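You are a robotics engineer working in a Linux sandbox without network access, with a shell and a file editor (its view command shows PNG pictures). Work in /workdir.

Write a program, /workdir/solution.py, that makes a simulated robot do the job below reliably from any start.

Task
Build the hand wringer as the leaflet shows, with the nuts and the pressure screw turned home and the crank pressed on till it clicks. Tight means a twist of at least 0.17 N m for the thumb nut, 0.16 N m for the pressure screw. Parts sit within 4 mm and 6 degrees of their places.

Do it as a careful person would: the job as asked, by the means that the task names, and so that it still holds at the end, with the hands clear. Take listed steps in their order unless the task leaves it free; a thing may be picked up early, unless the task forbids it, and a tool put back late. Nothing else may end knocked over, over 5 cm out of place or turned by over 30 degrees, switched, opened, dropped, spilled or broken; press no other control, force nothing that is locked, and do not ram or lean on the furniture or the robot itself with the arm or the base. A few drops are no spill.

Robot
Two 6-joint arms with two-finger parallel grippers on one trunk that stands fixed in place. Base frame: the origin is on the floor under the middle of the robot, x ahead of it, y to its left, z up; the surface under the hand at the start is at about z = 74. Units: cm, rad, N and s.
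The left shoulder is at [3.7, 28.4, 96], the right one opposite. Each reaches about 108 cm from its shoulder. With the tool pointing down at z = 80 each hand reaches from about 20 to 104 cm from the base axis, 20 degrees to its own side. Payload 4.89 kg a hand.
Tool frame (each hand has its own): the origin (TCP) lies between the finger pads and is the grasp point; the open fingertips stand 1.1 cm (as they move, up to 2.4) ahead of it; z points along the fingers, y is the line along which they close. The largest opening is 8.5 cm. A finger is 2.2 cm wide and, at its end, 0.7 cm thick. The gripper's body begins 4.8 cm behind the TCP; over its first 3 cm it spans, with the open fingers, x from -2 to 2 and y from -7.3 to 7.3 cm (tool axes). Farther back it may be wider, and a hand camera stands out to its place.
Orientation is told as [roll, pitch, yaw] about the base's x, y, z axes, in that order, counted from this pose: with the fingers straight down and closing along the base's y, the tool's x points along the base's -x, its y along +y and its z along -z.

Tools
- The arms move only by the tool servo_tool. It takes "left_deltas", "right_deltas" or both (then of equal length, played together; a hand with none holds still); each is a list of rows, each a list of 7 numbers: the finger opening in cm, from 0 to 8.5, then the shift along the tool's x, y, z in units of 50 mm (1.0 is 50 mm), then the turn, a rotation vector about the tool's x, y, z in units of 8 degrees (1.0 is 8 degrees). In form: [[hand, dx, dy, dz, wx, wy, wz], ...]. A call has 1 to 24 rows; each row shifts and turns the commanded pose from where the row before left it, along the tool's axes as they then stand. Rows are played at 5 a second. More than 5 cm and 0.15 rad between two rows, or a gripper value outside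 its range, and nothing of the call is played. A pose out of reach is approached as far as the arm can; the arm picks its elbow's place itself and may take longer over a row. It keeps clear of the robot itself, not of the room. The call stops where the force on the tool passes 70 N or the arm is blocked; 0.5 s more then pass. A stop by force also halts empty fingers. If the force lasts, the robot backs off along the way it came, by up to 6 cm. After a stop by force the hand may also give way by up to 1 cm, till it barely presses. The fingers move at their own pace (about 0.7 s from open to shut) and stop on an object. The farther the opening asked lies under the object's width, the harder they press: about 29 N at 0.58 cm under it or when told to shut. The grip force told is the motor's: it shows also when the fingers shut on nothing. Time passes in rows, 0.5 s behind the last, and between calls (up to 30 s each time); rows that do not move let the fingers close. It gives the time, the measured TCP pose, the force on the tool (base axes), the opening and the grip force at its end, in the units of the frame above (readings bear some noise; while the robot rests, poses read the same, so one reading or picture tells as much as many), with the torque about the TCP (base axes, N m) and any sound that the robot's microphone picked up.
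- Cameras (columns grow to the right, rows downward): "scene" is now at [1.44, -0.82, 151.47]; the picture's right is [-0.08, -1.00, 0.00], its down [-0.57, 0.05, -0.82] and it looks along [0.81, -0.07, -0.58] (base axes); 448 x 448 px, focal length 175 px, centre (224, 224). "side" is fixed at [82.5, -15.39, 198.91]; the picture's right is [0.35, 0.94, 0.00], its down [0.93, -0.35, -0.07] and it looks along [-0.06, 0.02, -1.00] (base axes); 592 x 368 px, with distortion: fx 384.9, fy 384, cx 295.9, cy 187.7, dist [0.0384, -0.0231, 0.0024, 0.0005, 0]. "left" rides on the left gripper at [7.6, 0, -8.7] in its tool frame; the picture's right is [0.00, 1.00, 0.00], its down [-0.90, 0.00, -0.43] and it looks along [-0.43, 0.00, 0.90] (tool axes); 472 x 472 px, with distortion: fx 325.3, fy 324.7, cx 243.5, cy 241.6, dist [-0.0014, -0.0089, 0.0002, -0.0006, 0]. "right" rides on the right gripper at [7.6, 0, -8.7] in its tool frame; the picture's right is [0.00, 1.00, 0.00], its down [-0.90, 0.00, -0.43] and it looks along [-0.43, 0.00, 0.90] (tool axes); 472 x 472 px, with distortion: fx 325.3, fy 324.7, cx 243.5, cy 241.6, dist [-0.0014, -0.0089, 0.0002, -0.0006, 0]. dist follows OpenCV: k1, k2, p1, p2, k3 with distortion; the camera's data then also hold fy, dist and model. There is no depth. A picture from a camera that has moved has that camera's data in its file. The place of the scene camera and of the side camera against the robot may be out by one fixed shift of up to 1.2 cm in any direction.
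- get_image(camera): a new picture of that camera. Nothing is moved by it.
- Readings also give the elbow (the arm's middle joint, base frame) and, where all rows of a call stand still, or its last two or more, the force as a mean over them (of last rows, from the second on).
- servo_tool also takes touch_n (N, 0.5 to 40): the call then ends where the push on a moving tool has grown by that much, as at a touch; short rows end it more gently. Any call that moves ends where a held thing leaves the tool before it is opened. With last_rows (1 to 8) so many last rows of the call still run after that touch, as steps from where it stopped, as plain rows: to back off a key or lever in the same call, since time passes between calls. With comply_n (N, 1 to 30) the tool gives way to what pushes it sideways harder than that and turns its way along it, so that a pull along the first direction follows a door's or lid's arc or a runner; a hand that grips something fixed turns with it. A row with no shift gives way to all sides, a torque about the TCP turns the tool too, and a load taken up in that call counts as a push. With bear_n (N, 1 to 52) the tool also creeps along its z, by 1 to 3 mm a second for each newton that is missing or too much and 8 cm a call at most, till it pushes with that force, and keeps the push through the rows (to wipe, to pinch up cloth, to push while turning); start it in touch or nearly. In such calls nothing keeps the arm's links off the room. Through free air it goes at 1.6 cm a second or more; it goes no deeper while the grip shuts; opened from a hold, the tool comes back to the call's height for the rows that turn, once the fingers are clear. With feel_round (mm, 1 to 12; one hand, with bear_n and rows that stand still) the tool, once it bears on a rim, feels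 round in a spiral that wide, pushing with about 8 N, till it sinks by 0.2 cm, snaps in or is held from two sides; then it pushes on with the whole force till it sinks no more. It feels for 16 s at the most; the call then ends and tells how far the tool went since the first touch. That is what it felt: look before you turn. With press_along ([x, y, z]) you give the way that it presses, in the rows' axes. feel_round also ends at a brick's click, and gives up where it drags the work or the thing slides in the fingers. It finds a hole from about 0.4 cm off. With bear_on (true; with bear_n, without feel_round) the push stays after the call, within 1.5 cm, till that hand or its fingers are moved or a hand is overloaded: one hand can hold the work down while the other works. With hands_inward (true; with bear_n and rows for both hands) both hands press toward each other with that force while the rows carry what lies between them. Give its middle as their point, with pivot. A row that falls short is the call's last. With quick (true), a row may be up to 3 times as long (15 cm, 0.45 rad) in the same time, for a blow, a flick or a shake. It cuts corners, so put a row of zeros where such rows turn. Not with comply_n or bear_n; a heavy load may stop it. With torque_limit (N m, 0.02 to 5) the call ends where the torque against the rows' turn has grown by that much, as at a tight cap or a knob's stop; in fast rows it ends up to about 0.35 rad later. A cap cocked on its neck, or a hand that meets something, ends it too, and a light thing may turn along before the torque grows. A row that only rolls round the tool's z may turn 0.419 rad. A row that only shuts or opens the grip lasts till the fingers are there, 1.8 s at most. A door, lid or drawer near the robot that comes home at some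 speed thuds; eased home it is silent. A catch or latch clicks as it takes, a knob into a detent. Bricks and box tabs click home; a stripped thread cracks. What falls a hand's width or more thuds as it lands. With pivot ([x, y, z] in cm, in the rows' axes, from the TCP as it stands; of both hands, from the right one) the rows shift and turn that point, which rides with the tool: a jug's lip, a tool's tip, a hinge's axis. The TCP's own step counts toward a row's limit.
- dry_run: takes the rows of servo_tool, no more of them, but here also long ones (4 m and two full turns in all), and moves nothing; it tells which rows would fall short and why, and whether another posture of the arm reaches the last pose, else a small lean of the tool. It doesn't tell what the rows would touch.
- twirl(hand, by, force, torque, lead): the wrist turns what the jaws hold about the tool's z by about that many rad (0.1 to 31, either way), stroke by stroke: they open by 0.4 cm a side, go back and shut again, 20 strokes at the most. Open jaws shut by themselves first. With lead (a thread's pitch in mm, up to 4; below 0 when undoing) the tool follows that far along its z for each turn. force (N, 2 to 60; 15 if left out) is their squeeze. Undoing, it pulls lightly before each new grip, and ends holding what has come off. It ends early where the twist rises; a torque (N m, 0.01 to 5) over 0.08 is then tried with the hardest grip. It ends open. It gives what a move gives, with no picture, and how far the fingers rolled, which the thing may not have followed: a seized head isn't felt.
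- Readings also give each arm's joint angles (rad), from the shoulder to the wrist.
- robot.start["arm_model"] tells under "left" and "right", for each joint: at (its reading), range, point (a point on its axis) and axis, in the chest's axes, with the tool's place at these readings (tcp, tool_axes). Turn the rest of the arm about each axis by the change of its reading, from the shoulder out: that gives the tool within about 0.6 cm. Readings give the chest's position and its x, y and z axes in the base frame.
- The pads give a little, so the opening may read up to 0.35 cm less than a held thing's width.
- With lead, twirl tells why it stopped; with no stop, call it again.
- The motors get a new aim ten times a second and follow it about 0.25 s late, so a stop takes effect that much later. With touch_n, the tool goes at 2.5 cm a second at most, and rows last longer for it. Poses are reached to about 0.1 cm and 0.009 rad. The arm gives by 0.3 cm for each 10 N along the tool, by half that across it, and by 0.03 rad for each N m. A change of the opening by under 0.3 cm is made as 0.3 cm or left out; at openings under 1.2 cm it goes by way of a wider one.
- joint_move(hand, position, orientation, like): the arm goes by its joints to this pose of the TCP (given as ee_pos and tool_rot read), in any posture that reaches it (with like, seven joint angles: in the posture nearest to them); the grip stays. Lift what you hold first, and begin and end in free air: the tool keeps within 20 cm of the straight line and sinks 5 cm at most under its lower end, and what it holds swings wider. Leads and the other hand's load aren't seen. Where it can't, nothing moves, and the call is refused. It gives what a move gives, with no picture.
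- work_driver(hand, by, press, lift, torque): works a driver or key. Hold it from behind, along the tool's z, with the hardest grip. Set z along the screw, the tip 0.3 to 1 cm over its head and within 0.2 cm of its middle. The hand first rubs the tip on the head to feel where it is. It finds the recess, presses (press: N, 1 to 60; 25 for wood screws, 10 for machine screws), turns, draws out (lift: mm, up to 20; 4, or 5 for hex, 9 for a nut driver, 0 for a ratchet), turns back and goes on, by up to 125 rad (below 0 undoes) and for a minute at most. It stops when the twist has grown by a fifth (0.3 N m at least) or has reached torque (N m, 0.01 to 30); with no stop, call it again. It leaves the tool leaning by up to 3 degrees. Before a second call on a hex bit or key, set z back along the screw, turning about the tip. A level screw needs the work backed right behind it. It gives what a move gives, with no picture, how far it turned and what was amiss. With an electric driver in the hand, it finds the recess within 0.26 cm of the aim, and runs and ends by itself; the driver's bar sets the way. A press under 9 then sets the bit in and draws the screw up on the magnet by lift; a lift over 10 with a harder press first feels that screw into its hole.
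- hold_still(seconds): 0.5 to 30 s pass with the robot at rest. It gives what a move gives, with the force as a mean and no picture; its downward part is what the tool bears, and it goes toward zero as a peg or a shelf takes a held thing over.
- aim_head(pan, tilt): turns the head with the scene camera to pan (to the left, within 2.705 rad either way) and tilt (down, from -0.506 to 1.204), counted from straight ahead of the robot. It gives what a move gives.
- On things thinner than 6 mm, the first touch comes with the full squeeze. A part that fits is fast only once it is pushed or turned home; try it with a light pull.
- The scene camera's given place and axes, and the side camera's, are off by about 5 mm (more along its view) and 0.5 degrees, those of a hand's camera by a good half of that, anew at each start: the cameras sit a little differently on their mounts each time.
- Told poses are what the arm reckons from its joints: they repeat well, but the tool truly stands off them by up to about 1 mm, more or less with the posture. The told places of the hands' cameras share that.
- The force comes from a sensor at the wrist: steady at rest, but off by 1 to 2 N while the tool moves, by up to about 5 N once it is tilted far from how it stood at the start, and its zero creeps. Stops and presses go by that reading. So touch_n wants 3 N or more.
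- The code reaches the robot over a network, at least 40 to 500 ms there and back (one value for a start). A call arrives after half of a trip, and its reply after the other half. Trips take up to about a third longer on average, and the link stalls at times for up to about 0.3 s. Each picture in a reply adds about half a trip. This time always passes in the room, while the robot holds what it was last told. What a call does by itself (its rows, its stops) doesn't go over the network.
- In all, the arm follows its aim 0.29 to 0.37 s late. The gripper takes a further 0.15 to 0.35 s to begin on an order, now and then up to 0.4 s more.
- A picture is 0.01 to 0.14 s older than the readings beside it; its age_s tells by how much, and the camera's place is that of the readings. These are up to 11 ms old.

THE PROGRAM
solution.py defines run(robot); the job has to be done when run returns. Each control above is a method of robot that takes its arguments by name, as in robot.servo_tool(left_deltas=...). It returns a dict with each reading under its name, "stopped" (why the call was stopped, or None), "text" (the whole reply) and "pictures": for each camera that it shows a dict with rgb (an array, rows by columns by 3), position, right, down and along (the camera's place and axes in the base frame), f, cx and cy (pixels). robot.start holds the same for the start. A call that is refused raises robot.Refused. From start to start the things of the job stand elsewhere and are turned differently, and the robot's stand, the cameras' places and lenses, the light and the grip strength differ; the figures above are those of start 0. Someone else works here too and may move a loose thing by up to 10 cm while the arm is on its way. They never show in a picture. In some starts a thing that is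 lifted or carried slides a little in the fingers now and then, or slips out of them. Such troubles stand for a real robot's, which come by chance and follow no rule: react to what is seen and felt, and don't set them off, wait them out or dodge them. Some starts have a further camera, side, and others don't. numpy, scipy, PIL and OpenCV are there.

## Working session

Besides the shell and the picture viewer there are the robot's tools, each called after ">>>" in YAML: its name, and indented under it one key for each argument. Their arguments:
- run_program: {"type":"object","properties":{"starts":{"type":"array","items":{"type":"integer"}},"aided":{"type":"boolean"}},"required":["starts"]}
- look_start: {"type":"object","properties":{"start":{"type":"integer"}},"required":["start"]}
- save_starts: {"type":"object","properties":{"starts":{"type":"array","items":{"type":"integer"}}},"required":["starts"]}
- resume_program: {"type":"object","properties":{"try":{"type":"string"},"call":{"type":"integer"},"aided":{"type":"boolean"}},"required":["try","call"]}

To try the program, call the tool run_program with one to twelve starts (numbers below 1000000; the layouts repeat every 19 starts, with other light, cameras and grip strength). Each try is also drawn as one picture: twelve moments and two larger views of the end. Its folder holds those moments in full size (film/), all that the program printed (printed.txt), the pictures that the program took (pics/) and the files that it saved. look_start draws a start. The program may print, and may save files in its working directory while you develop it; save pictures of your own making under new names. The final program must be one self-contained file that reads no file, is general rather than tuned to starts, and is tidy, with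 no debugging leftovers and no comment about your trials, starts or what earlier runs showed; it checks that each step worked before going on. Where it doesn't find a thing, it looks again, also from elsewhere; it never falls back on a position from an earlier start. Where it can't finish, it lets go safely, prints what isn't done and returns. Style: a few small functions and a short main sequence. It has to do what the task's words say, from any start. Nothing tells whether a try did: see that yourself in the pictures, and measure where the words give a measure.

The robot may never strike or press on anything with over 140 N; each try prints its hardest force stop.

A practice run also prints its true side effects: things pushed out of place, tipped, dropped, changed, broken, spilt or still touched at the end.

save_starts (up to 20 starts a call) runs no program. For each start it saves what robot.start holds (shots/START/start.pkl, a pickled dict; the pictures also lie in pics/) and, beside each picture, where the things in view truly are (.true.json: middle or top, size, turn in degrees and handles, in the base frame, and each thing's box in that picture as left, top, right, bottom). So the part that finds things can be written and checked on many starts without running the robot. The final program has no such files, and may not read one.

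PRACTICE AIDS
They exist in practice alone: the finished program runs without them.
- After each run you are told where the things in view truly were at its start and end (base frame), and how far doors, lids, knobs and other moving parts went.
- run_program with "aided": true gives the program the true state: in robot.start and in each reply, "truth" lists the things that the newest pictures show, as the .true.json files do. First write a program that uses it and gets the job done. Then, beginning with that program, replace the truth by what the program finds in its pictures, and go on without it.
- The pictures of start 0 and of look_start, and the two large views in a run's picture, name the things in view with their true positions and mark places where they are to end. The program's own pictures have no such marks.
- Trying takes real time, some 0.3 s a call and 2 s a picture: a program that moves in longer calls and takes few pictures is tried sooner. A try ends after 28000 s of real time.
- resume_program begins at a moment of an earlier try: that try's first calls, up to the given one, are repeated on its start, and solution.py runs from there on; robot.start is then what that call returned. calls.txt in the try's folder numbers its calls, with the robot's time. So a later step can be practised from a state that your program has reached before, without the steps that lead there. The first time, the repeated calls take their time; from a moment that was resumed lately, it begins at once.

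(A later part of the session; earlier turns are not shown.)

```bash
cd /workdir && sed -n 560,1130p solution.py
```

```text
    def refine(self, step, reaches):
        for reach in reaches:
            matrix, pull = np.diag(self.spread ** -2), -step / self.spread ** 2
            for outline in self.outlines(step):
                offsets, clearness = outline.nearest(reach)
                weights = 3 * outline.weights * clearness / (1 + (offsets / (0.4 * reach)) ** 2) ** 2
                levers = outline.levers(self.axes)
                matrix, pull = matrix + levers.T * weights @ levers, pull + levers.T @ (weights * offsets)
            step = step + np.linalg.solve(matrix, pull)
        return step


def agreement(outlines, lengthwise=1):
    """The share of the outlines that lies on clear edges, and their length. Edges along x may be left out."""
    hits = length = 0.0
    for outline in outlines:
        weights = outline.weights * np.where(outline.lengthwise, lengthwise, 1)
        offsets, clearness = outline.nearest(1.5)
        hits, length = hits + weights @ (clearness * np.exp(-0.5 * (offsets / 0.7) ** 2)), length + weights.sum()
    return hits / max(length, 1e-6), length


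# ---------------------------------------------------------------- the arms

DOWN = spin(Y, PI)
FULL_STRETCH, FULL_ROLL, PARKED_SHOULDER = 80.3, 2.95, (14, 31)


class Trouble(Exception):
    """A step didn't go as it should. `thing` is the one whose place is in doubt, if any."""

    def __init__(self, what, thing=None):
        super().__init__(what)
        self.thing = thing


def raised(T, height):
    return shift(z=height) @ T


def pointing_down(T):
    return T @ pose(turn=Rotation.align_vectors([-T[2, :3]], [Z])[0].as_rotvec())


def between(A, B, share):
    T = A @ pose(turn=share * turn_of(inv(A) @ B))
    T[:3, 3] += share * (B[:3, 3] - A[:3, 3])
    return T


def line(A, B, step=3.5, swing=0.13):
    """The poses on the straight way from A to B, without A."""
    length, angle = gap(A, B)
    count = int(max(1, np.ceil(length / step), np.ceil(angle / swing)))
    return [between(A, B, k / count) for k in range(1, count + 1)]


class Posture:
    """How an arm stands when its tool is at a pose: `stretch` (shoulder to wrist), `roll` and `joints`."""

    def __init__(self, side, T):
        self.base, wrist = np.array([6.0, 42.0 * side, 96.0]), apply(T, -24.2 * Z)
        out = wrist - self.base
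        self.radius = np.hypot(*out[:2])
        self.pan = np.arctan2(out[1], out[0]) + side * np.arcsin(min(1.0, 13.4 / self.radius))
        across = np.array([-np.sin(self.pan), np.cos(self.pan), 0])
        axis = unit(np.cross(T[:3, 2], across))
        inner = wrist - 10 * axis
        outer = inner + 13.4 * side * across
        self.stretch = np.linalg.norm(outer - self.base)
        self.roll = np.arctan2(T[:3, 1] @ axis, -T[:3, 0] @ axis)
        bend = np.arccos(np.clip((39.2 ** 2 + self.stretch ** 2 - 42.5 ** 2) / (78.4 * self.stretch), -1, 1))
        forearm = apply(spin(across, bend), unit(self.base - outer))
        self.joints = np.array([wrist, (wrist + inner) / 2, inner, (inner + outer) / 2, outer,
                                *(outer + k * forearm for k in (8, 16, 24))])
        to_other_arm = np.linalg.norm(self.joints[:, :2] * (1, -side) - PARKED_SHOULDER, axis=1).min()
        self.sound = (self.stretch < FULL_STRETCH and self.radius > 28 and abs(self.roll) < FULL_ROLL
                      and abs(T[:3, 2] @ across) < 0.845 and (inner[0] > 22 or inner[2] > 88) and to_other_arm > 17)


def alike(A, B):
    """Whether the fingers stand about the same at two poses of a tool, whatever their heights."""
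    return np.linalg.norm((A - B)[:2, 3]) < 1.2 and abs(A[:3, 1] @ B[:3, 1]) > 0.97 and A[:3, 2] @ B[:3, 2] > 0.95


def strain(hand, T):
    """How awkward a pose is for the arm, the more so if it has failed to get there before."""
    posture, failures = Posture(hand.side, T), sum(alike(T, goal) for goal in hand.missed)
    if not posture.sound or failures > 1:
        return np.inf
    roll = abs(posture.roll)
    return max(0, posture.stretch - 74) / 6 + max(0, roll - 1.7) + 0.05 * roll + 1.4 * failures


class Hand:
    """One arm with its gripper and camera.

    `aim` is the pose last commanded, `hold` that of the held thing in it. `missed` are the poses that it has failed to
    reach in the present step.
    """

    def __init__(self, bench, name):
        self.bench, self.robot, self.name, self.side = bench, bench.robot, name, 1 if name == "left" else -1
        self.aim, self.opening, self.held, self.hold, self.gripped = self.pose, 8.5, None, None, 0.0
        self.told_mount = inv(self.pose) @ camera_pose(self.robot.start["pictures"][name])
        self.mount, self.gain, self.missed = self.told_mount, 1.0, []

    def reading(self, what):
        return np.array(self.bench.reply[f"{self.name}_{what}"])

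    @property
    def pose(self):
        T = shift(*self.reading("ee_pos"))
        T[:3, :3] = Rotation.from_euler("xyz", self.reading("tool_rot")).as_matrix()
        return T @ DOWN

    @property
    def width(self):
        return round(float(self.reading("opening")), 1)

    def rows(self, poses):
        moves = [inv(A) @ B for A, B in zip([self.aim, *poses], poses)]
        self.aim = poses[-1]
        return [[float(v) for v in (self.opening, *move[:3, 3] / 5, *np.degrees(turn_of(move)) / 8)] for move in moves]

    def play(self, poses, opening=None, **options):
        """Sends the tool through the poses. Gives the reason if it was stopped on the way."""
        self.opening = self.opening if opening is None else float(np.clip(opening, 0, 8.5))
        return self.bench.play({self: poses}, **options)

    def check_load(self):
        if self.held:
            thing = self.held
            thing.pose = self.pose @ self.hold
            if self.reading("opening") < self.gripped - 0.45:
                self.held = None
                raise Trouble(f"the {thing.kind.name} slipped out of the fingers", thing)

    def move(self, goal, step=3.5, **options):
        return self.play(line(self.aim, goal, step), **options)

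    def grip(self, opening):
        """Sets the fingers and gives the opening that they reach."""
        self.play([self.aim] * 3, opening)
        return float(self.reading("opening"))

    def look(self):
        """Lets the arm settle and takes a picture. The view also carries the hand and its pose."""
        self.bench.reply = self.robot.hold_still(seconds=0.5)
        self.aim = self.pose
        self.check_load()
        picture = self.robot.get_image(camera=self.name)["pictures"][self.name]
        tool = camera_pose(picture) @ inv(self.told_mount)
        view = View(picture, tool @ self.mount, [(hand_shape(self.width, False), tool)])
        view.hand, view.tool, view.opening = self, tool, float(self.reading("opening"))
        return view

    def calibrate(self):
        """Finds how the camera truly sits on the hand, from the finger pads at three openings."""
        sights = []
        for opening in 2.5, 5.5, 8.5:
            self.grip(opening)
            view = self.look()
            view.pose, view.blockers = self.mount, []
            sights.append((view, pads_shape(view.opening)))
        fit = Fit(sights, np.eye(4), self.mount, [0.25, 0.25, 0.4, 0.005, 0.005, 0.005], tries=5)
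        if fit.score > 0.55:
            self.mount = inv(fit.pose) @ self.mount
        return fit.score > 0.55

    def room(self, T, opening, obstacles, within=3.0):
        """The clearance of the arm, the hand and its load at a pose."""
        posture = Posture(self.side, T)
        body = [(hand_shape(round(opening, 1)), T)] + ([(self.held.shape, T @ self.hold)] if self.held else [])
        for shape, place in obstacles + self.bench.overhead:
            within = shape.distance(apply(inv(place), posture.joints), within + 6) - 6
        lowest = min(posture.joints[:, 2].min() - 6, *(apply(P, shape.corners)[:, 2].min() for shape, P in body))
        return min(clearance(body, obstacles, within), 4 * (lowest - self.bench.table))

    def can_pass(self, poses, opening, obstacles, need):
        """Whether the arm reaches all these poses, with more clearance than it needs."""
        return all(Posture(self.side, T).sound and self.room(T, opening, obstacles, need + 0.1) > need for T in poses)

    def within_reach(self, T):
        """The pose, drawn toward the shoulder as far as the arm needs."""
        for _ in range(40):
            posture = Posture(self.side, T)
            if posture.stretch < FULL_STRETCH - 0.5:
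                break
            T = shift(*unit((posture.base - T[:3, 3]) * (1, 1, 0))) @ T
        return T

    def sweep(self, A, B, step):
        """Like a line, but slow downward, and the wrist rolls the way round that its joint allows."""
        first, last = Posture(self.side, A).roll, Posture(self.side, B).roll
        level_a, level_b = A @ spin(Z, -first), B @ spin(Z, -last)
        length, angle = gap(level_a, level_b)
        count = int(np.ceil(max(1, length / step, (A[2, 3] - B[2, 3]) / 1.6, (angle + abs(last - first)) / 0.135)))
        levels = [between(level_a, level_b, k / count) for k in range(1, count + 1)]
        return [T @ spin(Z, first + k / count * (last - first)) for k, T in enumerate(levels, 1)]

    def route(self, goal, opening):
        """A clear way to the goal that stays as low as it can, or None."""
        obstacles, width = self.bench.obstacles(self.held), self.width if self.held else opening
        obstacles += [(hand_shape(other.width), other.pose) for other in self.bench.hands if other is not self]
        ends = [(self.aim, self.room(self.aim, width, obstacles)), (goal, max(0, self.room(goal, width, obstacles)))]
        strained = [end for end, _ in ends if not Posture(self.side, end).sound]
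        longest = max([FULL_STRETCH] + [Posture(self.side, end).stretch + 0.01 for end in strained])

        def clear(T, margin):
            need = min([margin] + [room - 0.25 + 0.08 * margin * gap(T, end)[0] for end, room in ends])
            posture = Posture(self.side, T)
            reached = posture.sound or (posture.stretch < longest and any(gap(T, end)[0] < 12 for end in strained))
            return reached and self.room(T, width, obstacles, margin + 0.1) > need

        heights = [0.0, *np.arange(max(self.aim[2, 3], goal[2, 3]), self.bench.table + 50, 4)]
        paces, either = ((2.0, 3.5), (0.5, 1.2)), (False, True)
        for (margin, step), upright, backing, height in itertools.product(paces, either, either, heights):
            first, last = (T @ shift(z=-7 * (backing and room < 3)) for T, room in ends)
            high = [self.within_reach(raised(T, height - T[2, 3])) if height > T[2, 3] else T for T in (first, last)]
            across = [self.within_reach(pointing_down(T)) for T in high if upright]
            stops = [self.aim, first, high[0], *across, high[1], last, goal]
            legs = [self.sweep(A, B, step) for A, B in zip(stops, stops[1:]) if sum(gap(A, B)) > 1e-4]
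            if all(clear(T, margin) for leg in legs for T in leg):
                return [T for leg in legs for T in leg + leg[-1:]] or [goal]
        return self.detour(goal, lambda T: clear(T, 1.5)) or self.detour(goal, lambda T: clear(T, 0.5))

    def detour(self, goal, clear):
        """A roundabout way, found by growing branches from both ends toward random poses till two meet; or None."""
        chance, trees, grown = np.random.default_rng(0), [[[self.aim]], [[goal]]], {}
        for attempt in range(600):
            size, on_the_way = chance.random(), between(self.aim, goal, np.clip(chance.uniform(-0.5, 1.5), 0, 1))
            aside, turn = chance.normal((0, 0, 8), 20), chance.normal(0, 0.25, 3)
            target = shift(*size * aside) @ on_the_way @ pose(turn=size * turn)
            for end in attempt % 2, 1 - attempt % 2:
                branch = min(trees[end], key=lambda branch: np.linalg.norm((branch[-1] - target) * (12, 12, 12, 1)))
                grown[end] = branch + list(itertools.takewhile(clear, self.sweep(branch[-1], target, 1.2)))
                trees[end] += [grown[end][:count] for count in range(len(grown[end]), len(branch), -4)]
                target = grown[end][-1]
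            if sum(gap(grown[0][-1], grown[1][-1])) < 0.01:
                return self.shortened(grown[0] + grown[1][::-1], clear)
        return None

    def shortened(self, poses, clear):
        """The way through the poses, cut short wherever a straight leg is clear."""
        for k in range(len(poses) - 1, 0, -1):
            leg = self.sweep(poses[0], poses[k], 1.2)
            if k == 1 or all(map(clear, leg)):
                return leg + leg[-1:] + self.shortened(poses[k:], clear)
        return []

    def stay_low(self, goal):
        """Takes the load level toward a higher goal as far as the way is clear, so that it has not far to fall."""
        obstacles, ways = self.bench.obstacles(self.held) + [(WORK_ROOM, self.bench.frame.pose)], []
        for start in (raised(self.aim, lift) for lift in (0, 1.5, 3)):
            way = [start, *self.sweep(start, raised(goal, start[2, 3] - goal[2, 3]), 3.5)]
            ways.append(list(itertools.takewhile(lambda T: self.can_pass([T], self.width, obstacles, 2), way)))
        way = max(ways, key=len)
        if len(way) > 2 and self.play(way):
            raise Trouble(f"the {self.name} hand was held up on its way")

    def travel(self, goal, opening=None, alone=True):
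        """Goes to a pose in free air, round all that is known to stand in the way. The other hand makes room."""
        for other in self.bench.hands:
            if alone and other is not self:
                other.park()
        if self.held and goal[2, 3] > self.aim[2, 3] + 6:
            self.stay_low(goal)
        way = self.route(goal, self.opening if opening is None else opening)
        if not way or self.play(way, opening) or gap(self.pose, goal)[0] > 1.0:
            self.aim = self.pose
            self.missed.append(goal)
            raise Trouble(f"the {self.name} hand " + ("was held up on its way" if way else "finds no clear way"))

    def park(self):
        aside = pose((42, 58 * self.side, self.bench.table + 36), 0.3 * self.side * Z) @ DOWN
        if gap(self.aim, aside)[0] > 2:
            self.travel(aside, alone=False)

    def viewpoint(self, eye, target):
        """How far from the wish, and at which pose of the tool, the camera can best look from the eye at the target."""
        roll, obstacles = Posture(self.side, self.aim).roll, self.bench.obstacles()
        camera = pose(eye, Rotation.align_vectors([unit(np.subtract(target, eye))], [Z])[0].as_rotvec())

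        def cost(T):
            off = np.linalg.norm(apply(T, self.mount[:3, 3]) - eye) + 0.5 * abs(Posture(self.side, T).roll - roll)
            return off + strain(self, T) + 1e3 * (not self.can_pass([T], 8.5, obstacles, 2))

        poses = [self.within_reach(camera @ turn @ inv(self.mount)) for turn in turns(Z, 12)]
        return min(((cost(T), T) for T in poses), key=lambda option: option[0])
< truncated lines 291-303 >
...ith them there.
    """

    def __init__(self, robot):
        self.robot, self.reply, self.table, self.things = robot, robot.start, 74.0, []
        self.frame, self.rim, self.overhead, self.lost = None, None, [], []
        self.hands = [Hand(self, "left"), Hand(self, "right")]

    def place_of(self, thing):
        return thing.pose if thing.seat is None else self.frame.pose @ thing.seat

    def loose(self, *kinds):
        return [thing for thing in self.things if thing.kind in kinds and thing.seat is None]

    def part_at(self, kind, seat, above=0.0):
        """The part of this kind that has been put on or over the seat, or has fallen into it or so far above it."""
        leeway = 0.35, 0.27 if kind.alike is ANY_TURN else 0.11
        for thing, turn in itertools.product(self.loose(kind), kind.alike):
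            place = inv(self.frame.pose) @ thing.pose
            in_line = raised(seat @ turn, np.clip(place[2, 3] - seat[2, 3], 0, above))
            if np.less(gap(place, in_line), leeway).all():
                thing.seat = in_line
        return next((thing for thing in self.things if thing.kind is kind and thing.seat is not None
                     and np.linalg.norm((thing.seat - seat)[:2, 3]) < 2), None)

    def missing(self, kind):
        return kind.count - sum(thing.kind is kind for thing in self.things)

    def obstacles(self, *but):
        return [(thing.shape, self.place_of(thing)) for thing in self.things if thing not in but]

    def play(self, ways, **options):
        """Sends one hand or both through their poses. Gives the reason if they were stopped on the way."""
        for k in range(0, max(map(len, ways.values())), 24):
            rows = {hand.name + "_deltas": hand.rows(poses[k:k + 24]) for hand, poses in ways.items()}
            self.reply = self.robot.servo_tool(**rows, **options)
            stopped = self.reply["stopped"] or next((key for key in self.reply if "out of reach" in key), None)
            for hand in ways:
                hand.aim = hand.pose if stopped else hand.aim
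                hand.check_load()
            if stopped:
                return stopped
        return None

    def look_from(self, eye, target):
        """A picture from about that place, by the free hand that gets there best."""
        options = [(*hand.viewpoint(eye, target), hand) for hand in self.hands if not hand.held]
        cost, T, hand = min(options, key=lambda o: o[0] + 0.02 * gap(o[1], o[2].aim)[0] - 2 * (o[2].side * eye[1] > 0))
        if cost > 1e3:
            raise Trouble("no hand can get a look from there")
        hand.travel(T, 8.5)
        return hand.look()


# ---------------------------------------------------------------- finding things on the table

CELL, BINS = 0.2, 8
SURE, LIKELY = 0.36, 0.27
SURVEY_ROUNDS = [((46, 68, 90), (60, 40, 20, 4, -4, -24, -44, -64)),
                 ((40, 57, 76, 91), (-74, -54, -34, -14, 12, 32, 52))]


def tint(rgb):
    """Brightness, redness and blueness, such that the light's colour and strength only add to them."""
    r, g, b = np.moveaxis(np.log(np.asarray(rgb, np.float32) + 12), -1, 0)
    return np.stack([g, r - g, b - g], -1)


def colours(view, uv):
    """The colours at these pixels, without the camera's colour cast."""
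    return (cv2.remap(np.float32(view.rgb), np.float32(uv), None, cv2.INTER_LINEAR) + 12) * view.hand.gain - 12


def tints(view, points):
    return tint(colours(view, view.project(points)[None])[0])


def likeness(kind, shown, leeway):
    """How well the colours at some points of some views match a kind of thing (0 to 1)."""
    seen = sorted((tints(view, points).mean(0) for view, points in shown), key=lambda shade: shade[0])
    off = np.median(seen[:3] if kind in BRASS else seen, axis=0) - tint(kind.colour) if seen else np.inf
    tolerance = leeway * np.array((1.0, 0.25, 0.55) if kind in BRASS else (0.5, 0.13, 0.3))
    return np.exp(-0.5 * np.sum(np.square(off / tolerance)))


def gleam(views, shape, T):
    """How well the ceiling's grey shows where a shiny thing near T would mirror it (up to 1), and the best pose."""
    steps, total = 0.15 * np.arange(-24, 25), np.zeros((21, 21))
    grid = (apply(T, shape.centre) + box(steps, steps, (0,))).reshape(49, 49, 3)
    for view in views:
        eye = apply(inv(T), view.pose[:3, 3])
        rays = unit(apply(inv(T), grid[10:-10, 10:-10].reshape(-1, 3)) - eye)
        lengths, normals = shape.hit(eye, rays)
        rise = (rays - 2 * np.sum(rays * normals, 1, keepdims=True) * normals) @ T[2, :3]
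        grey = np.float32(np.clip(2 * rise + 0.2, 0, 1) * (lengths < np.inf)).reshape(29, 29)
        blueness = tint(colours(view, view.project(grid)))[..., 2]
        total += cv2.matchTemplate(blueness, cv2.GaussianBlur(grey, (0, 0), 0.8), cv2.TM_CCOEFF_NORMED) / len(views)
    return total.max(), shift(*0.15 * (np.array(np.unravel_index(total.argmax(), total.shape)) - 10)) @ T


def template(shape, rest, count=48):
    """Points and directions along those low and level edges of a resting shape that show from above."""
    eye = apply(inv(rest), (3, 2, 400))
    seen = shape.facing(eye)
    seen = seen[~shape.hides(eye, shape.points[seen], 0.01) & (np.abs(shape.along[seen] @ rest[2, :3]) < 0.6)
                & (apply(rest, shape.points[seen])[:, 2] < 9)]
    points, along = apply(rest, shape.points[seen]), shape.along[seen] @ rest[:3, :3].T
    chosen, distance = [], 1e3 + points[:, 2]
    while len(chosen) < min(count, len(seen)):
        chosen.append(distance.argmax())
        distance = np.minimum(distance, np.linalg.norm((points - points[chosen[-1]])[:, :2], axis=1))
    return points[chosen], np.arctan2(along[chosen, 1], along[chosen, 0])


def odd_rests(kind):
    """The ways in which a thing may lie after a fall: flat or leaning, on the table or on something low."""
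    yield from kind.usual_rests
    for rest in kind.rests:
        reaches = np.abs(apply(rest, kind.shape.corners)[:, :2]).max(0)
        tilts = [[tilt for tilt in np.arange(-4, 5) * 0.7 / reach if abs(tilt) < 0.65] for reach in reaches]
        for pitch, roll, height in itertools.product(*tilts, (0, BASE_TOP)):
            yield raised(kind.shape.resting(turn_of(spin(Y, pitch) @ spin(X, roll) @ rest)), height)


def same_place(kind, A, B, within=2.5):
    return np.linalg.norm(apply(A, kind.shape.centre) - apply(B, kind.shape.centre)) < within


def room_for(bench, kind, T):
    """The clearance between a thing at this pose and all known things but those that it may be laid out in."""
    return clearance([(kind.shape, T)], bench.obstacles(*bench.loose(CRADLE, *[STAND] * (kind is SCREW))))


def gap_under(bench, kind, T):
    """How far a thing at this pose is from anything that could bear it."""
    bearers = bench.obstacles(*bench.loose(LEAFLET))
    return min(clearance([(kind.shape, T)], bearers), apply(T, kind.shape.corners)[:, 2].min() - bench.table)


def can_lie(bench, kind, T):
    taken = any(same_place(kind, T, bench.place_of(twin), 1.2) for twin in bench.things if twin.kind is kind)
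    free = not taken and room_for(bench, kind, T) > -min(0.5, 0.25 * kind.shape.radius)
    return free and gap_under(bench, kind, T) < 0.5


def laid_flat(bench, kind, T):
    """The pose nearest to T in which the thing lies flat, on the table if it is about that low."""
    up = T[:3, :3] @ max((rest[2, :3] for rest in kind.rests), key=lambda up: up @ T[2, :3])
    flat = kind.shape.resting(turn_of(pose(turn=Rotation.align_vectors([Z], [up])[0].as_rotvec()) @ T))
    x, y, z = apply(T, kind.shape.centre) - apply(flat, kind.shape.centre)
    return shift(x, y, z if z > bench.table + 0.6 else bench.table) @ flat


def fit_lying(views, shape, T, others, flat):
    """Fits a shape near a pose: either as it lies there, or a little free in all ways."""
    if flat:
        axes, spread = shift(*apply(T, shape.centre)), [0.2, 0.2, 0.04, 0.002, 0.002, 0.25 / shape.radius]
    else:
        size = shape.high - shape.low
        axes, spread = T @ shift(*shape.centre), [0.2] * 3 + [0.6 / np.delete(size, k).max() for k in range(3)]
    return Fit([(view, shape) for view in views], T, axes, spread, others, tries=1)


def clear_edges(picture):
    """For each direction, how clear an edge of that direction runs through each pixel (0 to 1)."""
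    gx, gy = (cv2.Scharr(picture, -1, *d) / 32 for d in ((1, 0), (0, 1)))
    xx, xy, yy = (np.einsum("ijc,ijc->ij", a, b) for a, b in ((gx, gx), (gx, gy), (gy, gy)))
    angles = np.arange(BINS, dtype=np.float32)[:, None, None] * PI / BINS
    across = np.sqrt(np.abs(xx * np.sin(angles) ** 2 - xy * np.sin(2 * angles) + yy * np.cos(angles) ** 2))
    clearness = np.maximum(across - np.roll(across, BINS // 2, axis=0) - 2, 0)
    return clearness / (clearness + 8)


class Chart:
    """What some views show of a patch of the table, redrawn as seen from straight above."""

    def __init__(self, bench, views, outline):
        self.bench, self.views, self.low, self.layers = bench, views, outline.min(0), {}
        self.size = 8 * np.ceil((outline.max(0) - self.low) / CELL / 8).astype(int)
        patch = cv2.fillConvexPoly(np.zeros(self.size[::-1], np.uint8), np.int32((outline - self.low) / CELL), 1)
        self.inside = cv2.erode(patch, np.ones((7, 7)), borderValue=0)
        self.hiding = bench.obstacles(*bench.loose(STAND, CRADLE, *PARTS))
        nodes = np.stack(np.meshgrid(*map(np.arange, self.size // 8)), -1)
        self.nodes = np.insert(self.low + CELL * (3.5 + 8 * nodes), 2, bench.table, axis=2)

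    def redrawn(self, height):
        """For each view: the cells that it covers, its picture of the plane at that height, and where that holds."""
        nodes = self.nodes + height * Z
        for view in self.views:
            free = np.uint8(view.clear(nodes.reshape(-1, 3), self.hiding).reshape(nodes.shape[:2]))
            x, y, w, h = cv2.boundingRect(free)
            if w > 2 and h > 2:
                uv = cv2.resize(view.project(nodes[y:y + h, x:x + w]).astype(np.float32), None, fx=8, fy=8)
                valid = cv2.resize(np.float32(free[y:y + h, x:x + w]), None, fx=8, fy=8) > 0.6
                valid[:5] = valid[-5:] = valid[:, :5] = valid[:, -5:] = False
                yield np.s_[..., 8 * y:8 * (y + h), 8 * x:8 * (x + w)], colours(view, uv), valid

    def layer(self, height):
        """For each direction and cell: how clearly the views agree on an edge at that height."""
        if height not in self.layers:
            total, count = np.zeros((BINS, *self.size[::-1]), np.float32), np.full(self.size[::-1], 0.3, np.float32)
            for cells, picture, valid in self.redrawn(height):
                total[cells] += valid * clear_edges(picture)
                count[cells] += valid
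            self.layers[height] = np.uint8(255 * total / count * self.inside)
        return self.layers[height]

    def scan(self, shape, rest, count, swing=PI):
        """The likeliest poses of a resting shape, turned by up to `swing`, with the share of its edges that show."""
        points, directions = template(shape, rest)
        layers = [self.layer(round(2 * height) / 2) for height in points[:, 2]]
        (width, height), best, best_yaw = self.size, np.zeros(self.size[::-1], np.uint16), np.zeros(self.size[::-1])
        for yaw in np.arange(-swing, swing, 0.4 / np.linalg.norm(points[:, :2], axis=1).max()):
            total, cells = np.zeros_like(best), np.round(apply(spin(Z, yaw), points)[:, :2] / CELL).astype(int)
            margins = np.hstack([np.clip(sign * cells, 0, self.size) for sign in (1, -1)]).tolist()
            bins = np.round((directions + yaw) * BINS / PI).astype(int) % BINS
            for layer, k, (left, up, right, down) in zip(layers, bins, margins):
                total[down:height - up, right:width - left] += layer[k, up:height - down, left:width - right]
            best_yaw[total > best] = yaw
            best = np.maximum(best, total)
        for _ in range(count):
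            _, score, _, cell = cv2.minMaxLoc(best)
            cv2.circle(best, cell, int(2.0 / CELL), 0, -1)
            place = *(self.low + CELL * np.array(cell)), self.bench.table
            yield score / 255 / len(points), pose(place, best_yaw[cell[::-1]] * Z) @ rest

    def showing(self, kind, T):
        """The nearest few views that show a thing at this pose, each with the points inside it that are in sight."""
        inner = apply(T, kind.shape.inner)
        shown = [(view, inner[view.clear(inner, self.hiding)]) for view in self.views]
        return sorted(((view, points) for view, points in shown if len(points) > 0.4 * len(inner)),
                      key=lambda s: np.linalg.norm(s[0].pose[:3, 3] - inner.mean(0)) / len(s[1]))[:5]

    def examine(self, kind, T, flat=True):
        """How well a thing of this kind explains what the views show near this pose, and its exact pose."""
        shown = self.showing(kind, T)
        match = likeness(kind, shown, 1 if flat else 2)
        if match < 0.3:
            return 0.0, T
        views = [view for view, _ in shown]
        fit = fit_lying(views, kind.shape, T, self.hiding, flat)
        if kind.shape.shiny and not flat:
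            shine, P = gleam(views, kind.shape, fit.pose)
            return fit.score * match + max(0, shine - 0.55) * (room_for(self.bench, kind, P) > -0.8), fit.pose
        return fit.score * match, fit.pose

    def guesses(self, kind, hints):
        """The likeliest poses of a thing that may lie in any way, the best first."""
        scanned = [found for rest in odd_rests(kind) for found in self.scan(kind.shape, rest, 8)]
        likely = []
        for _, T in sorted(scanned, key=lambda found: -found[0]):
            if len(likely) < 100 and sum(same_place(kind, T, P) for P in likely) < 8 and can_lie(self.bench, kind, T):
                likely.append(T)
        examined = sorted((self.examine(kind, T, False) for T in hints + likely), key=lambda found: -found[0])
        return [T for merit, T in examined if merit > 0.2 and can_lie(self.bench, kind, T)]

    def long_end(self, T):
        """The drive roller's pose, turned so that its long shaft is at the end where the views show more steel."""
        def steel(P):
            tip = apply(P, box(np.linspace(13.7, 15.2, 8), (-0.15, 0.15), (0,)))
            shown = [(view, tip[view.clear(tip, self.hiding)]) for view in self.views]
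            seen = [tints(view, points) for view, points in shown if len(points)]
            return np.median(np.vstack(seen) @ (0, -1, 1)) if seen else -1
        return max((T @ turn for turn in HALF_TURNS), key=steel)

    def find(self, kinds):
        """Adds those things of these kinds that are still missing on the bench and lie as they are laid out."""
        found = [(*self.examine(kind, T), kind) for kind in kinds if self.bench.missing(kind)
                 for rest in kind.usual_rests for _, T in self.scan(kind.shape, rest, 14)]
```

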